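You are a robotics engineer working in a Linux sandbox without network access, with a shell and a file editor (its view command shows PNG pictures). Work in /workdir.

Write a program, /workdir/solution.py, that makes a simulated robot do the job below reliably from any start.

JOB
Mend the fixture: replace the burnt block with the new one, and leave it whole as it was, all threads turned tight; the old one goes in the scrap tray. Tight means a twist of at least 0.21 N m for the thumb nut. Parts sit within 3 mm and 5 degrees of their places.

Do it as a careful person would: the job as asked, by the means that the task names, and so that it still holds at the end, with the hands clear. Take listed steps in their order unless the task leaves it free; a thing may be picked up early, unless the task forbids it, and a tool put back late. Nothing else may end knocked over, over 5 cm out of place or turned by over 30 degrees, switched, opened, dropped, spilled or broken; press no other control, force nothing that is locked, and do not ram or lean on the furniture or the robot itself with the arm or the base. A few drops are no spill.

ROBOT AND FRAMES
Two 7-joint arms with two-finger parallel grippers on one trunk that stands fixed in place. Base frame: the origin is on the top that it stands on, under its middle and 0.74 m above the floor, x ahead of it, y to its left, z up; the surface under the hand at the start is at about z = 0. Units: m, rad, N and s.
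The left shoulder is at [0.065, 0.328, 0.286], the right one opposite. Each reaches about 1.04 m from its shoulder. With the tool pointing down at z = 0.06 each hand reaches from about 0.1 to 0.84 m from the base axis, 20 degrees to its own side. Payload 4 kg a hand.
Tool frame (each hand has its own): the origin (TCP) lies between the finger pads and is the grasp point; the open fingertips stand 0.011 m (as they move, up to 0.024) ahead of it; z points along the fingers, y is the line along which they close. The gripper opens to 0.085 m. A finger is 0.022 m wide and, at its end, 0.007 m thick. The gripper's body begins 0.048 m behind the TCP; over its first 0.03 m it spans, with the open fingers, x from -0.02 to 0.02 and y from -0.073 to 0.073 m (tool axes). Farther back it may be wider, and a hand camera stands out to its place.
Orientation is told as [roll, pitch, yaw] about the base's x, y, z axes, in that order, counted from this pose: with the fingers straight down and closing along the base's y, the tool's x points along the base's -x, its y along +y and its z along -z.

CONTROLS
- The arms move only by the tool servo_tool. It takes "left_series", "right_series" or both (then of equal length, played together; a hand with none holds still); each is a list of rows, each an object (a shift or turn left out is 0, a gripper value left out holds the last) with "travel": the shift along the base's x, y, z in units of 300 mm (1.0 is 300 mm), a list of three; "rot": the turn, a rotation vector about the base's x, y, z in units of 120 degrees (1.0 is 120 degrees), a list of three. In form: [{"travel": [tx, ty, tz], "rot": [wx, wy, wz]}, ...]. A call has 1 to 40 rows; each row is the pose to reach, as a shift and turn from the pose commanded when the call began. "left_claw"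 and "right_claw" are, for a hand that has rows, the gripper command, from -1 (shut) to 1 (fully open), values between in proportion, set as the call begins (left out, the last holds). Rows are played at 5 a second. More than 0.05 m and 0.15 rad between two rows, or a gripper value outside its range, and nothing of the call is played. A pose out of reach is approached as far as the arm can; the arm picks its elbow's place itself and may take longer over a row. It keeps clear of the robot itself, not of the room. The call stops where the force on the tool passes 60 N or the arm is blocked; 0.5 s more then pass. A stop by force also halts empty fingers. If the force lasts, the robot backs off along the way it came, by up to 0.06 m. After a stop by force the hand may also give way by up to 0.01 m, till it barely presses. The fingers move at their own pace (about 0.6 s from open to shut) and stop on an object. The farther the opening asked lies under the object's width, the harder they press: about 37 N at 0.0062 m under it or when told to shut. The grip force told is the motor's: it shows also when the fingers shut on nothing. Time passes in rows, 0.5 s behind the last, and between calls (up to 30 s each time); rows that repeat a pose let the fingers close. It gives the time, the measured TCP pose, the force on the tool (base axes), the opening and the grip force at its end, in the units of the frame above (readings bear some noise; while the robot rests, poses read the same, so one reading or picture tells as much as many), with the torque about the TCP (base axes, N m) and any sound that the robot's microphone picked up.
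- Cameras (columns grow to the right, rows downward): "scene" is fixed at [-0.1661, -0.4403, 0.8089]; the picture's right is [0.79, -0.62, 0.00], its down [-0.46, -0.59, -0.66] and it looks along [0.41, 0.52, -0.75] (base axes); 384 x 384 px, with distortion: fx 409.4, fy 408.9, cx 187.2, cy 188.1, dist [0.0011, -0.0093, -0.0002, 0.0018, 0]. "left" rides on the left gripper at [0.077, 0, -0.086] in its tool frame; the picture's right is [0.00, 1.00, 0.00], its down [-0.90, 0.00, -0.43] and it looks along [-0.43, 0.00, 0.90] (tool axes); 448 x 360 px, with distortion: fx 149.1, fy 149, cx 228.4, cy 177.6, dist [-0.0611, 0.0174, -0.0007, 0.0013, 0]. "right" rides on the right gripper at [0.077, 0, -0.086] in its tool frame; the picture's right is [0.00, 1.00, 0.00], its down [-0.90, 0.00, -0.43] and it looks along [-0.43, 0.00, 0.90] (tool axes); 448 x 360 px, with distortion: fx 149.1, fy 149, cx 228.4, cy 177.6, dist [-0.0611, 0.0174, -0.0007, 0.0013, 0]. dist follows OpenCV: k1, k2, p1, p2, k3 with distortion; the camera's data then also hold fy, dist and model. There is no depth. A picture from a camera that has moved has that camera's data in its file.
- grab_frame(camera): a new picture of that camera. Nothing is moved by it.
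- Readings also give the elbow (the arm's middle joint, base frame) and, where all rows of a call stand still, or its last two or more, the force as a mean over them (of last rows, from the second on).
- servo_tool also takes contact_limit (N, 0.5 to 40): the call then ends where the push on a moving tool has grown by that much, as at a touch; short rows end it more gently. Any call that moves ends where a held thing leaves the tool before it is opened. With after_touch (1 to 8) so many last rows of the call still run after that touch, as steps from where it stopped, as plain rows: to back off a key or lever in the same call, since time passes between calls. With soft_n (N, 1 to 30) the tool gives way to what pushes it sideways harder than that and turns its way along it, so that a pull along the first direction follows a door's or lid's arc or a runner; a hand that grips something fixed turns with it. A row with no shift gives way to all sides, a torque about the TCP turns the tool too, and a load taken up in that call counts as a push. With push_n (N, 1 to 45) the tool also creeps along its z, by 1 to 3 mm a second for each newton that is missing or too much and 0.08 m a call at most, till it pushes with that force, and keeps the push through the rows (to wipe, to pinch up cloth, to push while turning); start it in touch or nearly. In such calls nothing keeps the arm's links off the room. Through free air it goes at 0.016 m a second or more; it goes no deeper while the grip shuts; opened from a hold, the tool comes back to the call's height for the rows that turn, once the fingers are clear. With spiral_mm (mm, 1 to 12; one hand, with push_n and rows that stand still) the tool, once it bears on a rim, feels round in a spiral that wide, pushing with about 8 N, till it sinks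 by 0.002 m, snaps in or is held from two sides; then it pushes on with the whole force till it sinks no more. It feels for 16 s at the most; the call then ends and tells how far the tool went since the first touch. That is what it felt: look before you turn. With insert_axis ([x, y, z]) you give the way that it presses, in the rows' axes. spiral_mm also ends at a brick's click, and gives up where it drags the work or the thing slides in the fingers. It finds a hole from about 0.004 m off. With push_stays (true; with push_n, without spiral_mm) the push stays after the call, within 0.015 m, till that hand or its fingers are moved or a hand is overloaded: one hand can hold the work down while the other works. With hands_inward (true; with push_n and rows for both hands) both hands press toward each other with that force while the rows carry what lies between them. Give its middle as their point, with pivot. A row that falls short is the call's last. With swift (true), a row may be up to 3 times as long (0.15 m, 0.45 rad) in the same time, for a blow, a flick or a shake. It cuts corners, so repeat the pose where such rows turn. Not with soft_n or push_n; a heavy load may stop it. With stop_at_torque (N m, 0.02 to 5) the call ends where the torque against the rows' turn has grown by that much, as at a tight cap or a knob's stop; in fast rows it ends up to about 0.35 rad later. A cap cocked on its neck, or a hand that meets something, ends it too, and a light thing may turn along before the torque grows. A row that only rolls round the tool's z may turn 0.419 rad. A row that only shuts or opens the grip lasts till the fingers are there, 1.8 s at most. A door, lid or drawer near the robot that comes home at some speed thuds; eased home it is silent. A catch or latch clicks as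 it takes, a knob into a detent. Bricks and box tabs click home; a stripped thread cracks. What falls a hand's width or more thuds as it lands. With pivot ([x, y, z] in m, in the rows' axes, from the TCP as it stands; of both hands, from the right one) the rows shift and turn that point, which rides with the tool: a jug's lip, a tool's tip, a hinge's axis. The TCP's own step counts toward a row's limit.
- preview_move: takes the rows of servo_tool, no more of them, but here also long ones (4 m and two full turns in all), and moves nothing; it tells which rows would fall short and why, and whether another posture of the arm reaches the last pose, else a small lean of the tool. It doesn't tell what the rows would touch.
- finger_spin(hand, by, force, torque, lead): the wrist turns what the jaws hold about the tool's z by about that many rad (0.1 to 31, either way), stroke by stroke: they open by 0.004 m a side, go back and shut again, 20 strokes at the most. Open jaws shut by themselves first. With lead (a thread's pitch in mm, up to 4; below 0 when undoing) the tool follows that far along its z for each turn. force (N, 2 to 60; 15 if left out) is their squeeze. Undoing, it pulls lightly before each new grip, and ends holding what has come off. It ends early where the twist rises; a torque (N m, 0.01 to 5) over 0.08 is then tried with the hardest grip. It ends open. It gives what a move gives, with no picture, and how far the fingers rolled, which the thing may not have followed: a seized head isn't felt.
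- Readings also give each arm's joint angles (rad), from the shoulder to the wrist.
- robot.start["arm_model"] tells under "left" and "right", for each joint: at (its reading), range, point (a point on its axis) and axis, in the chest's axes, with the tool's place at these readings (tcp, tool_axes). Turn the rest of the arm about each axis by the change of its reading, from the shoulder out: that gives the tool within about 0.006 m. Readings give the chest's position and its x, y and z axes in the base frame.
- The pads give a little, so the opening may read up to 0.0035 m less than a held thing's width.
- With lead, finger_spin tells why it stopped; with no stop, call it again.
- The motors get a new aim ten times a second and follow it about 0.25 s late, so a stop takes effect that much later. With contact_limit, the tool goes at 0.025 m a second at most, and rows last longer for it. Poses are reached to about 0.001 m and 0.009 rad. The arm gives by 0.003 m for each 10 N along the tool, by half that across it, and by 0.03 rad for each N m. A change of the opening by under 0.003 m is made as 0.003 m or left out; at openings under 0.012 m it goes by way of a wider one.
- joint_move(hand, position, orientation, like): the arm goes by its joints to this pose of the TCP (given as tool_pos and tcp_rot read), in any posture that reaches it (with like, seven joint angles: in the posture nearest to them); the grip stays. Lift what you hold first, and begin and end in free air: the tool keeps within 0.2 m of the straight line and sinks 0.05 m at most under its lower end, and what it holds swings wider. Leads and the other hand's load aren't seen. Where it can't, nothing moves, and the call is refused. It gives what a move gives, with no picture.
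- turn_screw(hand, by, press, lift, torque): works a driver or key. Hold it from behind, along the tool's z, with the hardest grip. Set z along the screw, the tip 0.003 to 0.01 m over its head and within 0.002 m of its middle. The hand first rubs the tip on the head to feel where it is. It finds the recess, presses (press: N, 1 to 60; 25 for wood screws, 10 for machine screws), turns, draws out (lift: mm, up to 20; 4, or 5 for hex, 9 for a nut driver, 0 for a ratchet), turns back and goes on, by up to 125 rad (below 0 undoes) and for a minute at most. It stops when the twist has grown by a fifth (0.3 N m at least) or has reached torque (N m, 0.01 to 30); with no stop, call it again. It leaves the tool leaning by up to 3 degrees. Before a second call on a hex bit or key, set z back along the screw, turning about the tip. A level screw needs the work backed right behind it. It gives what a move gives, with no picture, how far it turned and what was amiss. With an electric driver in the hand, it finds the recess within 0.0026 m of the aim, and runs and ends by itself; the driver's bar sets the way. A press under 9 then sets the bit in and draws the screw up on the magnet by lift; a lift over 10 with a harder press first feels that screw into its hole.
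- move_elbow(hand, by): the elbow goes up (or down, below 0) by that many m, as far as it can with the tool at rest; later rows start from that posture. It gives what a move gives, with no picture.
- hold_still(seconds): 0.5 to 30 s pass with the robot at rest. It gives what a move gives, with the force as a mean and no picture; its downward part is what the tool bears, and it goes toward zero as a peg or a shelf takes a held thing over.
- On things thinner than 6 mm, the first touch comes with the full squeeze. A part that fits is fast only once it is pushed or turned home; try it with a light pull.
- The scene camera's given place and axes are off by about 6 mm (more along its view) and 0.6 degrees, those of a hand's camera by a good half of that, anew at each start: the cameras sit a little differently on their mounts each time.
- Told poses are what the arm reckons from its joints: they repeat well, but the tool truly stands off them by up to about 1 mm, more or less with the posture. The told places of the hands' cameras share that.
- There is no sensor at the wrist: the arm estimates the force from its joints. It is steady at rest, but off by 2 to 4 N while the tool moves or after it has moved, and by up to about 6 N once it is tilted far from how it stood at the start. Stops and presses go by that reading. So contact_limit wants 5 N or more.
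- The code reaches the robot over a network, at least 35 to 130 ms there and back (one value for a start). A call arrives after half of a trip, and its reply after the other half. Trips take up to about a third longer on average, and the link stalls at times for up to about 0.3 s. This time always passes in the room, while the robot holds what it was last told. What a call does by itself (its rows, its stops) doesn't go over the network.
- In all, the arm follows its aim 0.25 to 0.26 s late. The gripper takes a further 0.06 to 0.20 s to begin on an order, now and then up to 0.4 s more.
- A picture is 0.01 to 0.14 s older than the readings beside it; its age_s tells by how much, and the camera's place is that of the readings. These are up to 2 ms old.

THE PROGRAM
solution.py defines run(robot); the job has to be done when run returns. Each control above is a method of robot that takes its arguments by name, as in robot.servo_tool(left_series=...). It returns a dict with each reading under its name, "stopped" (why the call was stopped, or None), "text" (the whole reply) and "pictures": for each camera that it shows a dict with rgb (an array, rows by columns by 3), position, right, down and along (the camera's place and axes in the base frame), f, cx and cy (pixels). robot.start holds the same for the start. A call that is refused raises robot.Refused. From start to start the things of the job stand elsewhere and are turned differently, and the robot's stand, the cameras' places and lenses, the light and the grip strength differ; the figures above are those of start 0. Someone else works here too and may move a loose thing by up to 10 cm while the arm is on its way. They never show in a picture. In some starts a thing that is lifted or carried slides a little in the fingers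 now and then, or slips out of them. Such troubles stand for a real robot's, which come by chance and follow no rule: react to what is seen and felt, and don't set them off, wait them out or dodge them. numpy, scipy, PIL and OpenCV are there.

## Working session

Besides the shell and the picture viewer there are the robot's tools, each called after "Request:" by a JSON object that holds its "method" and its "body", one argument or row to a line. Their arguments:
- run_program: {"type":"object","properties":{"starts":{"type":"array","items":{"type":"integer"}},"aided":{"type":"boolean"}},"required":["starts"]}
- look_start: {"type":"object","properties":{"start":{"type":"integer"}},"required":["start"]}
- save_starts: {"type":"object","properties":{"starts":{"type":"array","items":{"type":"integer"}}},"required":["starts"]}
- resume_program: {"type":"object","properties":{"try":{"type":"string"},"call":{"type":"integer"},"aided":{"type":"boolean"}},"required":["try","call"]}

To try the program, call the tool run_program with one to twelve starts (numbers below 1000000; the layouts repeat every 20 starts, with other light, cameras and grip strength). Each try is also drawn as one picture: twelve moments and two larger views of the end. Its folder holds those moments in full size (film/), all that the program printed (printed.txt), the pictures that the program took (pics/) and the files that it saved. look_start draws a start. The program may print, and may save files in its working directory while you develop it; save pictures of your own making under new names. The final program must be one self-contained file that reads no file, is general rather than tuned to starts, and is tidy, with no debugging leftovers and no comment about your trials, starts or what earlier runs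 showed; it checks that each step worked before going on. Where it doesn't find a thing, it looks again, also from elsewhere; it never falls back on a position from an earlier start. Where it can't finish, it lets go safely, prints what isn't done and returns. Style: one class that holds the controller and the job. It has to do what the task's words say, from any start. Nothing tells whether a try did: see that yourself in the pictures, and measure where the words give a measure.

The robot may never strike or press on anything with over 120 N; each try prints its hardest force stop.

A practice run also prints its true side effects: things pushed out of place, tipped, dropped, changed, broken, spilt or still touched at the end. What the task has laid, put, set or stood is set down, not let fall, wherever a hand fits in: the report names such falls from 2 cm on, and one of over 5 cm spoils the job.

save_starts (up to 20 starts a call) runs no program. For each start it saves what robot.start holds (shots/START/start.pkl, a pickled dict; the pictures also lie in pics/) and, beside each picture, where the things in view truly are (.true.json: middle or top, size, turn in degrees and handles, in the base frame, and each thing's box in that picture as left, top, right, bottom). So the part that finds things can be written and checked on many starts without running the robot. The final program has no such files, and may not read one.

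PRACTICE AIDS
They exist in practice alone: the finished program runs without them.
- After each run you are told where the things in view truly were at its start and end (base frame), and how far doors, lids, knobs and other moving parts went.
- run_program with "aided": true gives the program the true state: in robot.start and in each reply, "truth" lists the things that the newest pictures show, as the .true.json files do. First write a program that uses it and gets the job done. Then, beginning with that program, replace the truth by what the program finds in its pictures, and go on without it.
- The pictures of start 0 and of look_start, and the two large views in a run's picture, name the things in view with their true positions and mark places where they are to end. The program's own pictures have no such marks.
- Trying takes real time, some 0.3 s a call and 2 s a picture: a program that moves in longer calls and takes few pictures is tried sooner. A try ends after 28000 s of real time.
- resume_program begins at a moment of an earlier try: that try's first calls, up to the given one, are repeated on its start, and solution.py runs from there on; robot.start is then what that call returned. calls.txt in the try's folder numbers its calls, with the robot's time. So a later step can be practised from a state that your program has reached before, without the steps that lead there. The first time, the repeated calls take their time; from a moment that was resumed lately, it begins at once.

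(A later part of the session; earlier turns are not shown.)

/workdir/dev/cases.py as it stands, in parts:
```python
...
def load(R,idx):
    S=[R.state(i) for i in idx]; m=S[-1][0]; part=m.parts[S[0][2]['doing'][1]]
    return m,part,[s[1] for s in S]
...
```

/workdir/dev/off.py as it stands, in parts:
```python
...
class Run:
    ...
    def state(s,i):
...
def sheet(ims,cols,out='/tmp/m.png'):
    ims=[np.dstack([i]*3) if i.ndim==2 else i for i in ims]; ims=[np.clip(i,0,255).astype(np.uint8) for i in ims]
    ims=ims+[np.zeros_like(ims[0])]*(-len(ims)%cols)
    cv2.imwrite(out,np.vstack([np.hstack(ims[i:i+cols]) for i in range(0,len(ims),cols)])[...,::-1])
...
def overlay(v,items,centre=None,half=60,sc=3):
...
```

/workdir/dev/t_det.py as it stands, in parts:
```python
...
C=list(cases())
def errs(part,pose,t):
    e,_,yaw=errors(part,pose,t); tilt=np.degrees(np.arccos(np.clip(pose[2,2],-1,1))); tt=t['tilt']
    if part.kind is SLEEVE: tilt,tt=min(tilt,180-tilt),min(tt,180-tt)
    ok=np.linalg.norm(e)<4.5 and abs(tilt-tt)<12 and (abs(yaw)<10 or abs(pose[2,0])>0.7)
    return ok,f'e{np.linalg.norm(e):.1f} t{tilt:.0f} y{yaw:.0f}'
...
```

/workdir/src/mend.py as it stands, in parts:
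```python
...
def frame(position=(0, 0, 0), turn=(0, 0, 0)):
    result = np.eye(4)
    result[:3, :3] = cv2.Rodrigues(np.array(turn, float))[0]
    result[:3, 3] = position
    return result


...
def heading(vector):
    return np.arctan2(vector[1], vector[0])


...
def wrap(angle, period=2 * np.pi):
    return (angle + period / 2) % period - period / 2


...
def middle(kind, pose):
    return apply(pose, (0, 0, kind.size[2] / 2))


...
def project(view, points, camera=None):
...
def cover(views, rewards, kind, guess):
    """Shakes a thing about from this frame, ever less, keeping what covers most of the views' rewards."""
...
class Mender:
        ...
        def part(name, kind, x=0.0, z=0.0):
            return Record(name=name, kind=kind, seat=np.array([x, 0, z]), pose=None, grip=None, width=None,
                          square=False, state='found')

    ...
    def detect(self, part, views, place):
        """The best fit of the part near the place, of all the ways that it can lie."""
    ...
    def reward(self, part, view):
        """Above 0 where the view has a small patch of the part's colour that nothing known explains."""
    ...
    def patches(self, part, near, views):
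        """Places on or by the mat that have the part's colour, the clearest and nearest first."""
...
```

```bash
cd /workdir; sed -n 860,1301p src/mend.py
```

```text
        for hand in SIDES:
            self.hand = hand
            self.move(at_height(self.aim, CLEAR_HEIGHT))
        views = []
        for x, y, twist in ((0.25, 0.24, 0), (0.34, 0.18, 1.2), (0.3, 0.3, -1.2)):
            for hand in sorted(SIDES, key=lambda hand: self.aims[hand][1] * SIDES[hand]):
                self.hand = hand
                self.move(np.array([x, y * SIDES[hand], CLEAR_HEIGHT, twist * SIDES[hand] - np.pi, 0, 0]))
                views.append(self.look())
            picture = self.robot.grab_frame(camera='scene')['pictures']['scene']
            views.append(make_view(picture, camera_frame(picture)))
            guess = self.guess_fixture(views)
            working, idle = ('right', 'left') if guess[1, 3] > 0 else ('left', 'right')
            self.hand = idle
            place = (0.25, 0.62 * SIDES[idle], CLEAR_HEIGHT + 0.03)
            self.move(np.r_[place, self.neutral_yaw(place), 0, 0])
            self.hand = working
            self.good_posture = self.aim, self.reading[working + '_joint angles']
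            if self.measure_fixture(guess):
                return
            self.move(at_height(self.aim, CLEAR_HEIGHT))
        raise RuntimeError('the fixture is not to be seen')

    @staticmethod
    def guess_fixture(views):
        """The place where something of the base's size stands on the mat, with brass over both studs."""
        def seen(colour, z):
            return np.max([from_above(view, view.colours[colour] * view.open, z) for view in views], 0)

        mat, red, brass = seen('mat', 0.005), seen('red', 0.02), cv2.dilate(seen('brass', 0.09), brush(5))
        offsets = np.stack(np.meshgrid(np.arange(-56, 57), np.arange(-56, 57)), -1) * CELL
        best = (-np.inf, None)
        for yaw in np.arange(36) * np.pi / 36:
            local = np.abs(offsets @ frame(turn=(0, 0, yaw))[:2, :2])
            outside = (local - BASE_SIZE / 2).max(-1)
            inner, rim = outside < 0, (outside > 0) & (outside < 0.02)
            nuts = np.linalg.norm(local - (STUDS[1], 0), axis=-1) < 0.014
            score = sum(cv2.filter2D(layer, -1, (mask / mask.sum()).astype(np.float32))
                        for layer, mask in ((mat, rim), (-mat - red, inner), (brass * 0.5, nuts)))
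            if score.max() > best[0]:
                best = (score.max(), frame((*MAP.reshape(-1, 2)[score.argmax()], 0), (0, 0, yaw)))
        return best[1]

    def measure_fixture(self, guess):
        """Fits the fixture's place and the camera's seat on the hand together, to views from all round."""
        whole = BASE + [solid for part in self.stack[1:] for solid in shifted(part.kind.solids, part.seat)]
        views = []
        rounds = ([(0, OVERVIEW_HEIGHT, 0)], [(0, 0.2, twist) for twist in (0, 2.2, -2.2)],
                  [(STUDS[0], TRAVEL_HEIGHT, twist) for twist in (-2.1, 0, 2.1)]
                  + [(STUDS[1], TRAVEL_HEIGHT, twist) for twist in (2.1, 0, -2.1)])
        for search, vantages in zip((9, 7, 0), rounds):
            for along, z, twist in vantages:
                place = self.off_posts(apply(guess, (along, 0, z)))
                if self.travel(np.r_[place, self.neutral_yaw(place) + twist, 0, 0]):
                    views.append(self.look())
            x, support = fit_edges(views, whole, lambda v: guess @ frame((v[0], v[1], 0), (0, 0, v[2])),
                                   [0.01, 0.01, 0.1] + [0.004] * 3 + [0.008] * 3, search,
                                   camera_of=lambda v, view: view.told @ self.camera_error @ frame(v[3:6], v[6:]))
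            if support.mean() < GOOD_FIT:
                self.camera_error = np.eye(4)
                return False
            guess = guess @ frame((x[0], x[1], 0), (0, 0, x[2]))
            self.camera_error = self.camera_error @ frame(x[3:6], x[6:])
        self.fixture = guess
        for part in self.stack:
            part.pose = self.seat_of(part)
        for view in views:
            self.note_mat(view)
        return True

    def survey_table(self):
        """Maps the free mat from above, and finds the tray and the new block on it."""
        views = [self.overview(number) for number in range(3)]
        for part in (self.tray, self.new):
            self.search(part, self.fixture[:3, 3], views[:2])

    def overview(self, number):
        """Looks down from high up, from another place for each number."""
        x, y, twist = ((0.24, -0.1, 0), (0.3, 0.08, -0.6), (0.4, 0.1, 0.6), (0.3, 0.0, 2.2),
                       (0.24, -0.2, -2.0))[number % 5]
        place = (x, y * SIDES[self.hand], OVERVIEW_HEIGHT)
        self.travel(np.r_[place, self.neutral_yaw(place) + twist * SIDES[self.hand], 0, 0])
        return self.look()

    def find(self, part):
        """Looks at the part's last known place, and searches for it if it is not there."""
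        place = middle(part.kind, part.pose)
        self.go_to_see(place, 0)
        view = self.look()
        if not self.confirm(part, view):
            self.search(part, place, [view])

    def search(self, part, near, views):
        """Looks from three sides at the likeliest patches of the part's colour; then looks over the table anew."""
        for number in range(6):
            fits = []
            for place in self.patches(part, near, views or [self.overview(number - 1)])[:2 + number // 2]:
                views = [self.look() for turn in (0, 1.6, -3.2) if self.go_to_see(place, turn * (-1) ** number)]
                if len(views) > 1:
                    fits.append(self.detect(part, views, place))
                    if fits[-1].score > SURE_FIT:
                        break
            best, views = max(fits, key=lambda fit: fit.score, default=None), []
            if best and best.score > GOOD_FIT:
                part.pose = righted(part.kind, best.pose)
                return
        raise RuntimeError(f'the {part.name} is not to be seen')

    def go_to_see(self, place, turn):
        """Brings the camera over the place; with a turn, it looks from another side."""
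        self.rise()
        if not turn and np.linalg.norm(self.aim[:2] - place[:2]) < 0.03 and self.aim[2] < 0.2 \
                and np.linalg.norm(self.aim[4:]) < 0.3:
            return True
        shifts = [(0, 0)] + [far * direction(k * np.pi / 4) for far in (0.06, 0.12) for k in range(8)]
        options = []
        for k, shift, z in product(range(-3, 5), shifts, (TRAVEL_HEIGHT, 0.2, 0.26)):
            pose = np.r_[place[:2] + shift, z, self.yaw_at(place) + turn + k * np.pi / 4, 0, 0]
            x, y, depth = apply(np.linalg.inv(tool_frame(pose) @ self.brackets[self.hand]), place)
            if abs(x) < 0.7 * depth and -0.6 * depth < y < 0.08 * depth:
                options.append((0.3 * abs(k) * bool(turn) + 5 * np.hypot(*shift) + 8 * z, pose, 0.04))
        try:
            return self.travel(self.choose(options, 'look')[0])
        except RuntimeError:
            return False

    def things(self, without=()):
        """Solids and frames of all that is known to be there."""
        parts = [p for p in (*self.stack, self.new, self.tray)
                 if p.pose is not None and not any(p is other for other in without)]
        return [(BASE, self.fixture)] + [(p.kind.solids, self.held_pose() if p is self.held else p.pose)
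                                         for p in parts]

    def fit_part(self, part, views, guess, spread, search, axes=np.eye(4)):
        """Fits the part from a guess, within a spread of shifts and turns in these axes.

        The fit's score tells how well edges and colour agree, its weight how much of the pictures it explains.
        """
        kind, others = part.kind, self.things([part])
        pivot = axes.copy()
        pivot[:3, 3] = middle(kind, guess)
        local = np.linalg.inv(pivot) @ guess
        with_sides = kind is SLEEVE or len(views) > 1 or guess[2, 2] < 0.9
        x, support = fit_edges(views, kind.solids, lambda v: pivot @ frame(v[:3], v[3:]) @ local, spread, search,
                               others, with_sides)
        pose = pivot @ frame(x[:3], x[3:]) @ local
        above = [hull for hull in hulls_of(others) if hull[:, 2].min() > middle(kind, pose)[2]]
        body = hulls_of([(kind.solids[:1], pose)])
        areas = np.array([silhouette(view, body) * view.open * (1 - silhouette(view, above)) for view in views])
        coloured = (areas * [view.colours[kind.colour] for view in views]).sum() / (areas.sum() + 10)
        likely = ramp(coloured, 0.15, 0.45) * (span(kind, pose)[0] > -0.004)
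        return Record(pose=pose, score=likely * support.mean(), weight=likely * (support - 0.2).sum())

    def seats_near(self, part, pose):
        """The frames that the part can have on its studs or in its seat, if this one is over them."""
        if part is self.tray or np.linalg.norm((pose - self.seat_of(part))[:2, 3]) > 0.012:
            return []
        return [self.seat_of(part, z) for z in (part.seat[2], *(THREAD_START,) * (part.kind is NUT), *part.kind.catches)]

    def confirm(self, part, view):
        """Tells whether the view shows the part where it was last known, or else lined up with its seat."""
        seats = self.seats_near(part, part.pose)
        for guess in (part.pose, *seats):
            fit = self.fit_part(part, [view], guess, AT_REST, 1 if seats else 4)
            if fit.score > GOOD_FIT and np.linalg.norm((fit.pose - guess)[:3, 3]) < (0.0025 if seats else 0.012):
                part.pose = fit.pose
                return True
        return False

    def detect(self, part, views, place):
        """The best fit of the part near the place, of all the ways that it can lie."""
        def side_up(fit):
            return tuple(np.round(0.72 * fit.pose[2, :3]))

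        def weight(fit):
            corners = apply(fit.pose, np.concatenate([solid.corners for solid in kind.solids]))
            is_borne = (corners[:, 2] - near_heights[cells(corners)]).min() < 0.012
            return fit.weight * is_borne

        kind, rng, fits = part.kind, np.random.default_rng(0), []
        rewards = [self.reward(part, view) for view in views]
        near_heights = cv2.dilate(self.heights([part]), brush(int(kind.size[0] / CELL)))
        turns = [frame(turn=(0, 0, quarters * np.pi / 2)) @ frame(turn=rest)
                 for rest in kind.rests for quarters in range(2 if rest in (UPRIGHT, OVERTURNED) else 4)]
        guesses = [frame(place - middle(kind, turned)) @ turned for turned in turns]
        guesses += [cover(views, rewards, kind, guess) for guess in guesses]
        for _ in range(4):
            fits += [self.fit_part(part, views, guess, ANYHOW, 2) for guess in guesses]
            fits = [max(alike, key=weight) for _, alike in groupby(sorted(fits, key=side_up), key=side_up)]
            fits = sorted(fits, key=weight, reverse=True)[:3]
            guesses = [jogged(kind, fit.pose, *rng.normal(size=(2, 3)) * [[0.003], [0.2]]) for fit in fits * 3]
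            guesses += [settled(kind, fit.pose, span(kind, fit.pose)[0]) for fit in fits]
            guesses += [overturned(kind, fits[0].pose)]
        resting = [self.fit_part(part, views, guess, AT_REST, 2) for fit in fits
                   for guess in self.seats_near(part, fit.pose) + [settled(kind, fit.pose, z) for z in FLOORS]
                   if abs(middle(kind, guess)[2] - middle(kind, fit.pose)[2]) < 0.006]
        return max([fit for fit in resting if weight(fit) > 0.85 * weight(fits[0])] or fits, key=weight)

    def reward(self, part, view):
        """Above 0 where the view has a small patch of the part's colour that nothing known explains."""
        rival = 'brass' if part.kind.colour in ('brass', 'brown') else 'pale'
        unlike = [other for other in (*self.stack, self.new, self.tray) if other.kind.colour != rival]
        known = silhouette(view, hulls_of(self.things([part, *unlike]))[1:])
        coloured = view.colours[part.kind.colour]
        reward = (2 * coloured - 1 - cv2.blur(coloured, (61, 61))) * (1 - cv2.dilate(known, brush(3))) * view.open
        return cv2.GaussianBlur(reward, (0, 0), 1)

    def patches(self, part, near, views):
        """Places on or by the mat that have the part's colour, the clearest and nearest first."""
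        level, width = 0.02, part.kind.size[1]
        seen = np.max([from_above(view, np.maximum(self.reward(part, view), 0), level) for view in views], 0)
        fine, broad = (cv2.GaussianBlur(seen, (0, 0), size * width / CELL) for size in (0.3, 0.9))
        on_mat = distance_from(self.mat_seen | (self.heights([part]) > 0)) < 0.03
        strength = (fine - broad) * on_mat * (MAP[..., 0] > -0.03)
        peaks = (strength > 0.08) & (strength == cv2.dilate(strength, brush(int(part.kind.size[0] / CELL) + 8)))
        places = MAP[peaks]
        order = np.argsort(np.linalg.norm(places - near[:2], axis=1) - strength[peaks])
        return [np.r_[place, level] for place in places[order]]

    # ------------------------------------------------------------ room to work in

    def heights(self, without):
        """A map of the heights of all known things, and of the robot's posts."""
        heights = np.zeros(MAP.shape[:2], np.float32)
        posts = (POSTS, np.diag([1, -SIDES[self.hand], 1, 1]))
        for hull in sorted(hulls_of([posts, *self.things(without)]), key=lambda hull: hull[:, 2].max()):
            outline = cv2.convexHull(np.round((hull[:, :2] - MAP_CORNER) / CELL * 16).astype(np.int32))
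            cv2.fillConvexPoly(heights, outline, float(hull[:, 2].max()), shift=4)
        return heights

    def obstacles(self):
        """A map of what is neither mat nor known, and too broad to be a lead; it may be tall."""
        known = distance_from(self.heights([self.held]) > 0) < 0.025
        return cv2.morphologyEx((~self.mat_seen & ~known).astype(np.uint8), cv2.MORPH_OPEN, brush(13))

    def free_spots(self, part):
        """Spots of bare mat near the fixture that leave room for the hand: cost, place and the tool's yaws."""
        heights = self.heights([part])
        used = ~self.mat_seen | (heights > 0)
        for hull in self.taken_spots:
            used[cells(hull)] = True
        bare, room = distance_from(used), distance_from(self.obstacles())
        places = MAP[::4, ::4].reshape(-1, 2)
        reach = np.linalg.norm(places - self.shoulder()[:2], axis=1)
        places = places[(reach > 0.28) & (reach < 0.6) & (places[:, 0] > 0)]
        way = np.min([room[cells(places + share * (self.fixture[:2, 3] - places))] for share in (0, 0.25, 0.5)], 0)
        common = (np.linalg.norm(places - self.fixture[:2, 3], axis=1) + 6 * np.maximum(0, 0.11 - room[cells(places)])
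                  + 6 * np.maximum(0, 0.07 - way) + 6 * np.linalg.norm(self.off_posts(places, 0.05) - places, axis=1)
                  + 6 * np.maximum(0, 0.09 - distance_from(heights > 0.04)[cells(places)]))
        length, width = part.kind.size[:2]
        for along in heading(self.fixture[:, 0]) + np.arange(1 if length < 0.1 else 4) * np.pi / 4:
            ends = [places + k * direction(along) * (length - width) / 2 for k in np.linspace(-1, 1, 5)]
            margin = np.min([bare[cells(end)] for end in ends], 0) - width / 2
            costs = np.where(margin > 0.012, common + 12 * np.maximum(0, 0.035 - margin), np.inf)
            yaws = self.yaw_for(part, along) + np.arange(0, 2 * np.pi, np.pi / 4 if length < 0.1 else np.pi)
            for _ in range(6):
                if np.isfinite(costs.min()):
                    spot = places[costs.argmin()]
                    yield 4 * costs.min(), spot, yaws
                    costs[np.linalg.norm(places - spot, axis=1) < 0.03] = np.inf

    def spot_is_free(self, part, pose):
        """Looks whether the mat is still bare where the held part is to lie."""
        view = self.look()
        footprint = np.zeros(MAP.shape[:2], np.uint8)
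        corners = np.concatenate(hulls_of([(part.kind.solids, pose)]))
        cv2.fillConvexPoly(footprint, cv2.convexHull(np.stack(cells(corners)[::-1], 1).astype(np.int32)), 1)
        shown = view.open * (1 - cv2.dilate(silhouette(view, hulls_of(self.things())), brush(15)))
        covered = (from_above(view, shown * (1 - view.colours['mat']), 0) > 0.7) & (distance_from(footprint) < 0.008)
        if covered.sum() > 6:
            self.taken_spots.append(MAP[covered | (footprint > 0)])
        return covered.sum() <= 6

    def off_posts(self, places, spare=0.0):
        """Moves places or poses away from the robot's posts till the hand can turn freely there."""
        places = np.array(places, float)
        for (x, y), radius in ROUND_POSTS:
            away = places[..., :2] - (x, -y * SIDES[self.hand])
            places[..., :2] += away * np.maximum(0, (radius + spare) / np.linalg.norm(away, axis=-1)[..., None] - 1)
        return places

    @staticmethod
    def is_clear(pose, width, heights):
        """Tells whether the hand, opened for this width, is above all heights at the pose."""
        points = apply(tool_frame(pose), hand_points(width + 0.014))
        return (points[:, 2] > heights[cells(points)]).all()

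    def choose(self, options, purpose, target=None):
        """Of (cost, pose, width in the fingers), the best at which the hand is clear and that the arm reaches."""
        heights, obstacles = self.heights([target, self.held]), self.obstacles()
        ranked = []
        for cost, pose, width in options:
            tool = tool_frame(pose)
            twist = wrap(pose[3] - self.neutral_yaw(pose))
            pose[3] = self.neutral_yaw(pose) + twist
            reach = np.linalg.norm(apply(tool, (0, 0, -WRIST_BEHIND_TCP)) - self.shoulder())
            if (abs(twist) < WRIST_SWING + 0.1 - 0.9 * np.hypot(*pose[4:]) and 0.25 < reach < 0.73
                    and self.is_clear(pose, width, heights)):
                points = apply(tool, hand_points(width + 0.014))
                crowding = obstacles[cells(points[points[:, 2] < 0.27])].sum() / len(points)
                outward = -tool[:2, 2] @ direction(self.neutral_yaw(pose))
                effort = 0.1 * abs(twist) + 0.1 * abs(pose[3] - self.aim[3]) + 3 * max(0, outward - 0.45)
                ranked.append((cost + effort + 20 * crowding, pose, width))
        for _, pose, width in sorted(ranked, key=lambda option: option[0])[:30]:
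            if self.can_reach(pose):
                return pose, width
        raise RuntimeError(f'there is no room to {purpose}')

    # ------------------------------------------------------------ the arm

    @property
    def aim(self):
        """The pose that the hand in use was last told to take."""
        return self.aims[self.hand]

    @aim.setter
    def aim(self, pose):
        self.aims[self.hand] = np.array(pose, float)

    def shoulder(self):
        return SHOULDER * (1, SIDES[self.hand], 1)

    def neutral_yaw(self, place):
        """The tool's yaw at this place with the wrist in the middle of its range."""
        return heading(place[:2] - self.shoulder()[:2]) - np.pi

    def yaw_at(self, place):
        """The tool's yaw at this place with the wrist as it is."""
        return self.neutral_yaw(place) + self.aim[3] - self.neutral_yaw(self.aim)

    def gap(self):
        return self.reading[self.hand + '_finger_gap']

    def measured(self):
        turn = Rotation.from_euler('xyz', self.reading[self.hand + '_tcp_rot']).as_rotvec()
        pose = tool_pose(frame(self.reading[self.hand + '_tool_pos'], turn) @ tool_frame(np.zeros(6)))
        wound = self.neutral_yaw(pose) + self.wrist_angle()
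        pose[3] = wound + wrap(pose[3] - wound)
        return pose

    def wrist_angle(self):
        return -SIDES[self.hand] * self.reading[self.hand + '_joint angles'][6]

    def regain_posture(self):
        """A far lean can leave the arm twisted, so that the wrist runs out of turn; this sets it right, high up."""
        self.rise()
        self.move(self.off_posts(np.r_[self.aim[:4], 0, 0]) if np.hypot(*self.aim[4:]) > 0.01 else self.aim)
        if abs(self.aim[3] - self.neutral_yaw(self.aim) - self.wrist_angle()) > 1.3:
            pose, angles = self.good_posture
            self.travel(pose)
            self.reading = self.robot.joint_move(hand=self.hand, position=pose[:3].tolist(),
                                                 orientation=[0, 0, float(wrap(pose[3]))], like=list(angles))
            self.aim = self.measured()

    def lag(self):
        """How far the tool stands above its aim, as it does when it bears on something."""
        return self.measured()[2] - self.aim[2]

    def rows(self, poses):
        start, rows, last = tool_frame(self.aim)[:3, :3], [], np.zeros(3)
        for pose in poses:
            turn = Rotation.from_matrix(tool_frame(pose)[:3, :3] @ start.T).as_rotvec()
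            axis = turn if np.linalg.norm(turn) > 1e-6 else last
            full_turn = axis * 2 * np.pi / max(np.linalg.norm(axis), 1e-9)
            last = min((turn + k * full_turn for k in (0, -1, 1)), key=lambda v: np.linalg.norm(v - last))
            rows.append({'travel': ((pose[:3] - self.aim[:3]) / 0.3).tolist(),
                         'rot': (last / np.radians(120)).tolist()})
        return {self.hand + '_series': rows}

    def route(self, pose):
        """Waypoints from here to over the pose, clear of the fixture and round the robot's posts."""
        over = at_height(pose, max(pose[2], TRAVEL_HEIGHT))
        ends = [at_height(end, max(over[2], self.aim[2])) for end in (self.aim, over)]
        between = self.off_posts(np.linspace(*ends, 5)) if np.abs(ends[1] - ends[0]).max() > 0.02 else []
        return [ends[0], *between, ends[1], over]

    def can_reach(self, pose):
        return 'every row is in reach' in self.robot.preview_move(**self.rows([*self.route(pose), pose]))['text']

    def play(self, poses, gap=None, guard=None):
        """Runs the tool through the poses; tells whether it got to the last."""
        order = self.rows(poses)
        if gap is not None:
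            order[self.hand + '_claw'] = float(np.clip(gap / 0.085 * 2 - 1, -1, 1))
        if guard:
            order['contact_limit'] = guard
        self.reading = self.robot.servo_tool(**order)
        arrived = not self.reading['stopped'] and 'out of reach' not in self.reading['text']
        self.aim = poses[-1] if arrived else self.measured()
        return arrived

    def move(self, *goals, gap=None, step=0.045, guard=None):
        """Moves the tool straight from goal to goal; tells whether it got to the last."""
        path = []
        for start, goal in zip((self.aim, *goals), goals):
            shift, turn = np.linalg.norm((goal - start)[:3]), abs(goal[3] - start[3])
            only_rolls = shift < 0.004 and np.abs(np.r_[(goal - start)[:2], goal[4:], start[4:]]).max() < 1e-6
            turn = turn / 0.4 if only_rolls else (turn + np.linalg.norm((goal - start)[4:])) / 0.14
            path += list(np.linspace(start, goal, int(np.ceil(max(shift / step, turn) - 1e-5)) + 1)[1:])
        if not path:
            return gap is None or self.play([self.aim], gap)
        pieces = np.array_split(path, len(path) // 39 + 1)
        return all(self.play([*piece, piece[-1]], gap, guard) for piece in pieces)

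    def rise(self):
        if self.aim[2] < TRAVEL_HEIGHT - 0.002:
            self.move(at_height(self.aim, TRAVEL_HEIGHT), step=0.03)

    def travel(self, pose, gap=None):
        """Goes to stand over the pose."""
        self.rise()
        return self.move(*self.route(pose), gap=gap)

    def settle(self, pose):
        """Goes to the pose and takes out what the arm falls short by."""
        self.move(pose, step=0.006, guard=8)
        self.aim = self.measured()
        self.move(pose)

    def lower(self, pose, step=0.003):
        """Lowers the tool gently to this pose; tells whether it got there without bearing on anything."""
        for _ in range(4):
            if self.move(pose, step=step, guard=8):
                return self.lag() < PRESS / 2
            if self.held and not self.still_holding():
                return False
            self.move(at_height(self.aim, self.aim[2] - 0.0024))
            if self.lag() > 0.0012:
                return False
        return False

    def open_to(self, gap):
        self.play([self.aim], gap)

    def close_on(self, width, squeeze=0.0075):
        """Shuts the fingers; tells whether they stopped on something this wide."""
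        self.play([self.aim], width - squeeze)
        return width - min(squeeze - 0.001, 0.005) < self.gap() < width + 0.004


def run(robot):
    Mender(robot).run()
```

```bash
cd /workdir; cat dev/hooks.py dev/t_det.py dev/cases.py dev/x_drop.py dev/build.sh dev/off.py dev/ed.py
```

```text
# ======== development logging (not part of the final program) ========
import pickle, time, copy, traceback
NAMES = {'sleeve': 'white sleeve'}
def f1(a, k=1000, d=1): return '[' + ' '.join(f'{x*k:.{d}f}' for x in np.ravel(a)) + ']'
class Dev(Mender):
    def __init__(self, robot):
        self.out = open('out.txt', 'w'); self.looks = []; self.truth = []; self.t0 = time.time(); self.depth = 0; self.grabs = 0
        super().__init__(robot)
        grab = robot.grab_frame
        class R:
            def __getattr__(s, k): return getattr(robot, k)
            def grab_frame(s, **kw):
                r = grab(**kw); self.grabs += 1; self.truth = r.get('truth') or []; self.pic = r['pictures'][kw['camera']]; return r
            def preview_move(s, **kw):
                r = robot.preview_move(**kw)
                if 'every row is in reach' not in r['text']: self.say('preview', r['text'][:150].replace('\n', ' '))
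                return r
            def finger_spin(s, **kw):
                r = robot.finger_spin(**kw); self.say('SPIN', r['fingers rolled'], r['stopped'], r[self.hand + '_tool_pos'], self.extra(r)); return r
        self.robot = R()
    def say(self, *a): print(f"{self.reading['time']:6.1f}", ' ' * self.depth, *a, file=self.out, flush=True)
    def extra(self, r): return [l for l in r['text'].split('\n') if not l.startswith(('left_', 'right_', 'chest', 'time', 'fingers rolled', 'strokes', 'stopped')) and 'allow a turn' not in l] or ''
    def play(self, poses, gap=None, guard=None):
        ok = super().play(poses, gap, guard); r, h = self.reading, self.hand
        m = self.measured()
        self.say('.', len(poses), 'to', f1(poses[-1][:3]), f1(poses[-1][3:], 1, 2), 'err', f1(m[:3] - poses[-1][:3]), f1(m[3:] - poses[-1][3:], 1000, 0), 'F', f1(r[h + '_contact_force'], 1, 0), 'gap', f1(self.gap()),
                 'q', f1(r[h + '_joint angles'], 1, 1), 'el', round(r[h + '_elbow'][2], 2), ('STOP ' + str(r['stopped'])) if not ok else '', self.extra(r))
        return ok
    def look(self, camera=None):
        v = super().look()
        parts = [*self.stack, self.new, self.tray]
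        self.looks.append(dict(cam=camera or self.hand, pic={k: x for k, x in self.pic.items() if k != 'rgb'}, tool=v.tool, told=v.told, gap=v.gap, n=self.grabs - 1, truth=self.truth, aim=self.aim.copy(), fixture=self.fixture, error=self.camera_error,
                               parts=[(p.pose, p.grip, p.width, p is self.held) for p in parts], time=self.reading['time'], doing=getattr(self, 'doing', None), mat=np.packbits(self.mat_seen)))
        self.say('LOOK', len(self.looks) - 1)
        return v
    def true_error(self, part, pose):
        ts = [t for t in self.truth if t['name'] == NAMES.get(part.name, part.name) and 'centre' in t]
        if not ts: return 'no truth'
        pts = apply(pose, np.concatenate([s.corners for s in part.kind.solids])); c = (pts.min(0) + pts.max(0)) / 2
        t = min(ts, key=lambda t: np.linalg.norm(c - t['centre']))
        return f"E {f1(c - t['centre'])} yaw {np.degrees(wrap(heading(pose[:, 0]) - np.radians(t['yaw']), np.pi)) * (not part.kind.is_round):.1f} tilt {np.degrees(np.arccos(min(1, abs(pose[2, 2])))):.0f}/{t['tilt']}"
    def fit_part(self, part, views, guess, *a, **k):
        pose, score = super().fit_part(part, views, guess, *a, **k)
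        line = ('fit', part.name, f'{score:.2f}', 'at', f1(pose[:3, 3]), 'moved', f1((pose - guess)[:3, 3]), self.true_error(part, pose))
        if self.batch is None: self.say(*line)
        else: self.batch.append((score, line))
        return pose, score
    batch = None
    def detect(self, part, views):
        self.batch = []
        r = super().detect(part, views)
        for _, line in sorted(self.batch, key=lambda b: -b[0])[:2]: self.say(len(self.batch), *line)
        self.batch = None
        return r
    def measure_fixture(self, guess):
        self.say('guess', f1(guess[:2, 3]), round(np.degrees(heading(guess[:, 0])), 1))
        ok = super().measure_fixture(guess)
        if ok: self.say('FIXTURE', f1(self.fixture[:2, 3]), round(np.degrees(heading(self.fixture[:, 0])), 2), 'cam', f1(self.camera_error[:3, 3]), f1(np.degrees(cv2.Rodrigues(self.camera_error[:3, :3])[0]), 1, 2), self.true_error(self.bar, self.bar.pose))
        return ok
def traced(name):
    inner = getattr(Dev, name)
    def outer(self, *a, **k):
        part = a[0] if a and hasattr(a[0], 'name') else None
        if part is not None: self.doing = (name, [p is part for p in (*self.stack, self.new, self.tray)].index(True))
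        self.say('>', name, part.name if part is not None else ''); self.depth += 1
        try: r = inner(self, *a, **k)
        finally: self.depth -= 1
        if isinstance(r, (bool, np.bool_)) and not r: self.say('<', name, 'FALSE')
        return r
    setattr(Dev, name, outer)
for _n in 'take_off scrap put_on inspect withdraw pick lay_aside lay_in_tray set_down mount sink bed sits_true spot_is_free unscrew screw_on comes_loose find detect overview survey_table'.split(): traced(_n)
def run(robot):
    d = Dev(robot)
    try: d.run()
    except Exception:
        d.say('CRASH', traceback.format_exc()); print(traceback.format_exc()[-600:])
    d.say('END real', round(time.time() - d.t0))
    pickle.dump(d.looks, open('looks.pkl', 'wb'))
import os; os.environ['OMP_NUM_THREADS']=os.environ['OPENBLAS_NUM_THREADS']='1'
from cases import *
from multiprocessing import Pool
cv2.setNumThreads(1)
C=list(cases())
def errs(part,pose,t):
    e,_,yaw=errors(part,pose,t); tilt=np.degrees(np.arccos(np.clip(pose[2,2],-1,1))); tt=t['tilt']
    if part.kind is SLEEVE: tilt,tt=min(tilt,180-tilt),min(tt,180-tt)
    ok=np.linalg.norm(e)<4.5 and abs(tilt-tt)<12 and (abs(yaw)<10 or abs(pose[2,0])>0.7)
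    return ok,f'e{np.linalg.norm(e):.1f} t{tilt:.0f} y{yaw:.0f}'
def one(n):
    R,idx,t=C[n]; m,part,views=load(R,idx); t0=time.time(); c=np.array(t['centre'])
    _,v0,l0=R.state(max(i for i in range(idx[0]) if R.L[i]['doing'] and R.L[i]['doing'][0]=='drop'))
    near=middle(part.kind,part.pose); P=m.patches(part,near,[v0]); d=[np.linalg.norm((p-c)[:2]) for p in P]
    rank=next((i for i,x in enumerate(d) if x<max(0.03,part.kind.size[0]*0.5)),None)
    inview=sample(v0.open,project(v0,c[None]))[0]>0.5
    place=P[rank] if rank is not None else np.r_[c[:2]+0.005,0.02]
    b=m.detect(part,views,place); ok,txt=errs(part,b.pose,t); dt=time.time()-t0
    neg=[]
    if 'neg' in sys.argv:
        for p in [p for p in m.patches(part,near,views[:1]) if np.linalg.norm((p-c)[:2])>0.04+part.kind.size[0]*0.5 and np.linalg.norm((p-c)[:2])<0.16][:2]:
            m.best=m.detect(part,views,p)
            if np.linalg.norm(middle(part.kind,m.best.pose)-c)>0.02: neg.append((round(m.best.score,2),np.round(middle(part.kind,m.best.pose)*1000).tolist()))
    return n,ok and b.score>GOOD_FIT,f"{n:2d} {part.name.split()[-1]:6s} z{t['centre'][2]*1000:2.0f} t{t['tilt']:3d} {b.score:.2f} {txt:16s} rank {rank}/{len(P)} {'' if inview else 'unseen'} {dt:.0f}s",b.score,rank if inview else -1,neg,part.name
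if __name__=='__main__':
    sel=[int(a) for a in sys.argv[1:] if a.isdigit()] or range(len(C))
    out=Pool(2).map(one,sel,1)
    for n,ok,line,s,rank,neg,_ in out:
        if not ok or 'all' in sys.argv or rank is None or rank>1: print('OK ' if ok else 'BAD',line)
    print(sum(o[1] for o in out),'of',len(out),'ranks',[o[4] for o in out]); 
    for k in sorted({o[6] for o in out}): print(k,sorted(round(float(o[3]),2) for o in out if o[6]==k))
    print('neg',sorted([(float(x[0]),o[0],o[6],x[1]) for o in out for x in o[5]],reverse=True)[:12])
import sys; sys.path.insert(0,'/workdir/dev')
from off import *
import re
def cases(runs='024'):
    for d in sorted(glob.glob(f'/workdir/runs/{runs}*')):
        R=Run(d.split('/')[-1]); truths=[eval(l[l.index('{'):]) for l in open(d+'/out.txt') if 'DROPPED' in l and '{' in l]
        for t in truths:
            idx=[i for i,l in enumerate(R.L) if l['doing'] and l['doing'][0]=='case' and l['doing'][2]==t['centre']]
            if len(idx)>=2: yield R,idx,t
def load(R,idx):
    S=[R.state(i) for i in idx]; m=S[-1][0]; part=m.parts[S[0][2]['doing'][1]]
    return m,part,[s[1] for s in S]
def errors(part,pose,t):
    c=np.concatenate([s.corners for s in part.kind.solids]); c=apply(pose,(c.min(0)+c.max(0))/2)
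    tilt=np.degrees(np.arccos(np.clip(pose[2,2],-1,1))); tt=t['tilt']
    if part.kind.is_round: tilt,tt=min(tilt,180-tilt),min(tt,180-tt)
    yaw=0 if part.kind.is_round else np.degrees(wrap(heading(pose[:,0])-np.radians(t['yaw']),np.pi))
    return (c-t['centre'])*1000,tilt-tt,yaw
if __name__=='__main__':
    ims=[]
    for n,(R,idx,t) in enumerate(cases()):
        m,v,l=R.state(idx[0]); c=project(v,np.array(t['centre'])); half=50
        M=np.array([[1.4,0,(half-c[0])*1.4],[0,1.4,(half-c[1])*1.4]]); im=cv2.warpAffine(np.clip(v.image*1.3,0,255).astype(np.uint8),M,(140,140))
        cv2.putText(im,f"{n} t{t['tilt']}",(2,12),0,0.4,(255,255,0)); ims.append(im)
    sheet(ims,11)

# ---- experiment: let parts go in mid-air and photograph where they land
class Drop(Dev):
    def run(self):
        self.rng = np.random.default_rng(int(self.reading['right_tool_pos'][0] * 1e5) + int(self.robot.start['pictures']['scene']['f'] * 100))
        self.find_fixture(); self.survey_table()
        parts = [*self.stack, self.new, self.tray]
        early = self.rng.random() < 0.5
        self.say('MODE early', early)
        order = self.stack[:0:-1]
        if not early:
            for p in order: self.take_off(p)
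            order = [self.burnt, self.new, *order]; order = [order[i] for i in self.rng.permutation(len(order))]
        else: order = order + [self.burnt, self.new]
        for p in order:
            try:
                for _ in range(3):
                    self.find(p)
                    if self.pick(p): break
                else: continue
                self.drop(p, [q is p for q in parts].index(True), early)
            except RuntimeError as e: self.say('SKIP', p.name, e)
        self.withdraw()
    def find(self, part):
        if self.go_to_see(middle(part.kind, part.pose), 0) and not self.confirm(part, v := self.look()) and not self.detect(part, [v]): raise RuntimeError('lost')
    def drop(self, p, index, early):
        d = direction(self.rng.uniform(-np.pi, np.pi))
        goal = self.aim.copy(); goal[:2] = (self.aim[:2] if early else apply(self.fixture, (self.rng.uniform(-0.07, 0.07), 0, 0))[:2]) + d * self.rng.uniform(0.01, 0.11 if early else 0.08)
        goal = self.off_posts(goal); goal[3] += self.rng.uniform(-0.5, 0.5)
        goal[3] = self.neutral_yaw(goal) + np.clip(goal[3] - self.neutral_yaw(goal), -2, 2)
        self.travel(goal)
        self.move(self.off_posts(goal + np.r_[d * self.rng.uniform(0, 0.05), 0, 0, 0, 0]), gap=p.width + 0.014, step=0.02)
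        p.pose = settled(p.kind, self.held_pose(), 0); self.held = None
        self.robot.hold_still(seconds=2)
        self.doing = ('drop', index); self.look()
        others = [middle(q.kind, q.pose) for q in (*self.stack, self.new) if q is not p and q.name == p.name and q.pose is not None]
        for n in range(3):
            ts = [t for t in self.truth if t['name'] == NAMES.get(p.name, p.name) and 'centre' in t and all(np.linalg.norm(o - t['centre']) > 0.012 for o in others)]
            if ts: break
            self.overview(n)
        else:
            self.say('DROPPED out of sight', p.name); p.pose = None; return
        t = min(ts, key=lambda t: np.linalg.norm(p.pose[:2, 3] - t['centre'][:2]))
        self.say('DROPPED', p.name, 'from', f1(p.pose[:2, 3]), t)
        for turn in (0, 1.6, -3.2):
            if self.go_to_see(np.array(t['centre']), turn): self.doing = ('case', index, t['centre']); self.look()
        self.doing = None
        rest = UPRIGHT if t['tilt'] < 45 else p.kind.rests[min(1, len(p.kind.rests) - 1)]
        turned = frame(turn=(0, 0, np.radians(t['yaw']))) @ frame(turn=rest)
        p.pose = frame(np.array(t['centre']) - middle(p.kind, turned)) @ turned
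Dev = Drop
#!/bin/bash
cd /workdir; cat src/mend.py dev/hooks.py $@ > solution.py; python -c "import solution" && wc -l src/mend.py
import sys,pickle,glob,time,json; sys.path.insert(0,'/workdir/src')
import mend
from mend import *
np.set_printoptions(precision=2,suppress=True,linewidth=200)
class Run:
    def __init__(s,name):
        s.name=name; s.L=pickle.load(open(f'/workdir/runs/{name}/looks.pkl','rb'))
        fs=sorted(glob.glob(f'/workdir/runs/{name}/pics/*.png'))[3:]; s.files=[fs[l['n']] for l in s.L]
        s.start=int(name.split('start')[1])
    def state(s,i):
        l=s.L[i]; m=Mender(Record(start=pickle.load(open(f'/workdir/shots/{s.start%20}/start.pkl','rb'))))
        pic=dict(l['pic'],rgb=cv2.imread(s.files[i])[...,::-1].copy())
        v=make_view(pic,l['told'],l['tool'],l['gap'])
        if l['tool'] is not None:
            m.hand=l['cam']; m.aim=l['aim']; place_camera(v,v.told@l['error']); m.brackets[m.hand]=np.linalg.inv(l['tool'])@v.told
        m.fixture=l['fixture']; m.camera_error=l['error']; m.mat_seen=np.unpackbits(l['mat']).reshape(MAP.shape[:2])>0
        m.parts=[*m.stack,m.new,m.tray]
        for p,(pose,grip,width,held) in zip(m.parts,l['parts']):
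            p.pose,p.grip,p.width=pose,grip,width
            if held: m.held=p
        return m,v,l
def sheet(ims,cols,out='/tmp/m.png'):
    ims=[np.dstack([i]*3) if i.ndim==2 else i for i in ims]; ims=[np.clip(i,0,255).astype(np.uint8) for i in ims]
    ims=ims+[np.zeros_like(ims[0])]*(-len(ims)%cols)
    cv2.imwrite(out,np.vstack([np.hstack(ims[i:i+cols]) for i in range(0,len(ims),cols)])[...,::-1])
def maps(m):
    im=np.zeros(MAP.shape[:2]+(3,)); im[m.mat_seen]=(0,110,60); im[m.obstacles()>0]=(150,150,150); H=m.heights([m.held]); im[H>0]=np.c_[H[H>0]*2000+70,H[H>0]*0+70,H[H>0]*0+200]
    for t in m.taken_spots: im[cells(t)]=(255,0,0)
    im[cells((0,0))]=255
    return np.ascontiguousarray(im.transpose(1,0,2)[::-1,::-1])
def overlay(v,items,centre=None,half=60,sc=3):
    pts=[visible_edges(v,s,T,(),True)[1] for s,T in items]
    if centre is None: centre=np.concatenate(pts).mean(0)
    M=np.array([[sc,0,(half-centre[0])*sc],[0,sc,(half-centre[1])*sc]],float)
    out=cv2.warpAffine(np.clip(v.image,0,255).astype(np.uint8),M,(int(2*half*sc),)*2,flags=cv2.INTER_CUBIC)
    for u in pts:
        for q in u@M[:,:2].T+M[:,2]: out[np.clip(int(round(q[1])),0,out.shape[0]-1),np.clip(int(round(q[0])),0,out.shape[1]-1)]=(255,0,255)
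    return out
import sys
def edit(path, *pairs):
    s=open(path).read()
    for a,b in pairs:
        if isinstance(a,tuple):
            assert s.count(a[0])==1,('start',s.count(a[0]),a[0]); i=s.index(a[0]); j=s.index(a[1],i+1); s=s[:i]+b+s[j:]
        else:
            assert s.count(a)==1,(s.count(a),a); s=s.replace(a,b)
    open(path,'w').write(s)
```

```bash
cd /workdir/dev; cat > /tmp/t1.py <<'EOF'
import sys; sys.path.insert(0,'/workdir/dev')
from t_det import *
ims=[]
for n in [4,12,17,25,55,61,65,26]:
    R,idx,t=C[n]; m,part,views=load(R,idx); c=np.array(t['centre'])
    _,v0,l0=R.state(max(i for i in range(idx[0]) if R.L[i]['doing'] and R.L[i]['doing'][0]=='drop'))
    near=middle(part.kind,part.pose); P=m.patches(part,near,[v0]); d=[np.linalg.norm((p-c)[:2]) for p in P]
    rank=next((i for i,x in enumerate(d) if x<max(0.03,part.kind.size[0]*0.5)),None)
    place=P[rank] if rank is not None else np.r_[c[:2]+0.005,0.02]
    rew=[m.reward(part,v) for v in views]; kind=part.kind
    print(n,part.name,t['tilt'],t['yaw'],'place off',(place-c)*1000)
    G=[]
    for q in range(2):
        turned=frame(turn=(0,0,q*np.pi/2)); g=cover(views,rew,kind,frame(place-middle(kind,turned))@turned); G.append(g)
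        print('   cover',(middle(kind,g)-c)*1000,np.degrees(wrap(heading(g[:,0])-np.radians(t['yaw']),np.pi)).round(),np.degrees(np.arccos(g[2,2])).round())
    b=m.detect(part,views,place); print('   det',(middle(kind,b.pose)-c)*1000,round(b.score,2),errs(part,b.pose,t))
    ims.append(overlay(views[0],[(kind.solids,b.pose)],project(views[0],c),half=80,sc=2))
sheet(ims,4)
EOF
python /tmp/t1.py
```

```text
4 bridge bar 89 -7.0 place off [56.5 -9.  -2. ]
   cover [134.58 -53.61   4.26] -75.0 12.0
   cover [ 152.55 -142.4   -26.7 ] -76.0 29.0
   det [48.45 -5.13 -4.8 ] 0.55 (np.False_, 'e49.0 t93 y1')
12 bridge bar 90 -72.0 place off [46.5 28.   7. ]
   cover [ 102.69 -144.89    5.12] -12.0 18.0
   cover [ 110.49 -161.37  -11.03] -12.0 8.0
   det [ 84.09 -65.15   3.35] 0.49 (np.False_, 'e106.4 t76 y-14')
17 nest plate 29 -54.0 place off [-31.  38.   2.]
   cover [96.16  5.18 -9.32] -28.0 28.0
   cover [ -6.95   0.69 -48.25] -1.0 9.0
   det [100.4    9.14 -14.02] 0.37 (np.False_, 'e101.6 t0 y-32')
25 nest plate 16 -94.0 place off [ -5.  -60.5  -1. ]
   cover [ 50.39   6.22 -10.66] 55.0 13.0
   cover [  1.87 -11.04 -22.39] 1.0 30.0
   det [ -4.32 -63.29   6.75] 0.38 (np.False_, 'e63.9 t165 y2')
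55 nest plate 55 -68.0 place off [-38.5   3.  -45. ]
   cover [-18.75   2.19 -58.85] 32.0 16.0
   cover [ 39.89 -36.56 -32.18] 31.0 30.0
   det [-31.19 -18.18 -64.65] 0.0 (np.False_, 'e74.8 t166 y49')
61 bridge bar 147 -59.0 place off [-25.5  38.5  -6. ]
   cover [-119.78  160.7   -42.04] 22.0 27.0
   cover [-121.8   161.09  -21.08] 21.0 20.0
   det [-134.47  162.88  -31.19] 0.0 (np.False_, 'e213.5 t172 y22')
65 bridge bar 180 -87.0 place off [ 0. 42.  9.]
   cover [-56.61 226.31 -13.98] 18.0 5.0
   cover [-36.57 224.18  -5.42] 2.0 20.0
   det [-3.47 49.42 -0.01] 0.15 (np.False_, 'e49.5 t180 y0')
26 burnt block 0 157.0 place off [-2.  13.5  7. ]
   cover [ -1.61  -1.47 -14.91] -6.0 37.0
   cover [ -2.98  -2.26 -10.95] -1.0 31.0
   det [-12.49   4.88  11.  ] 0.31 (np.False_, 'e19.6 t90 y87')
```

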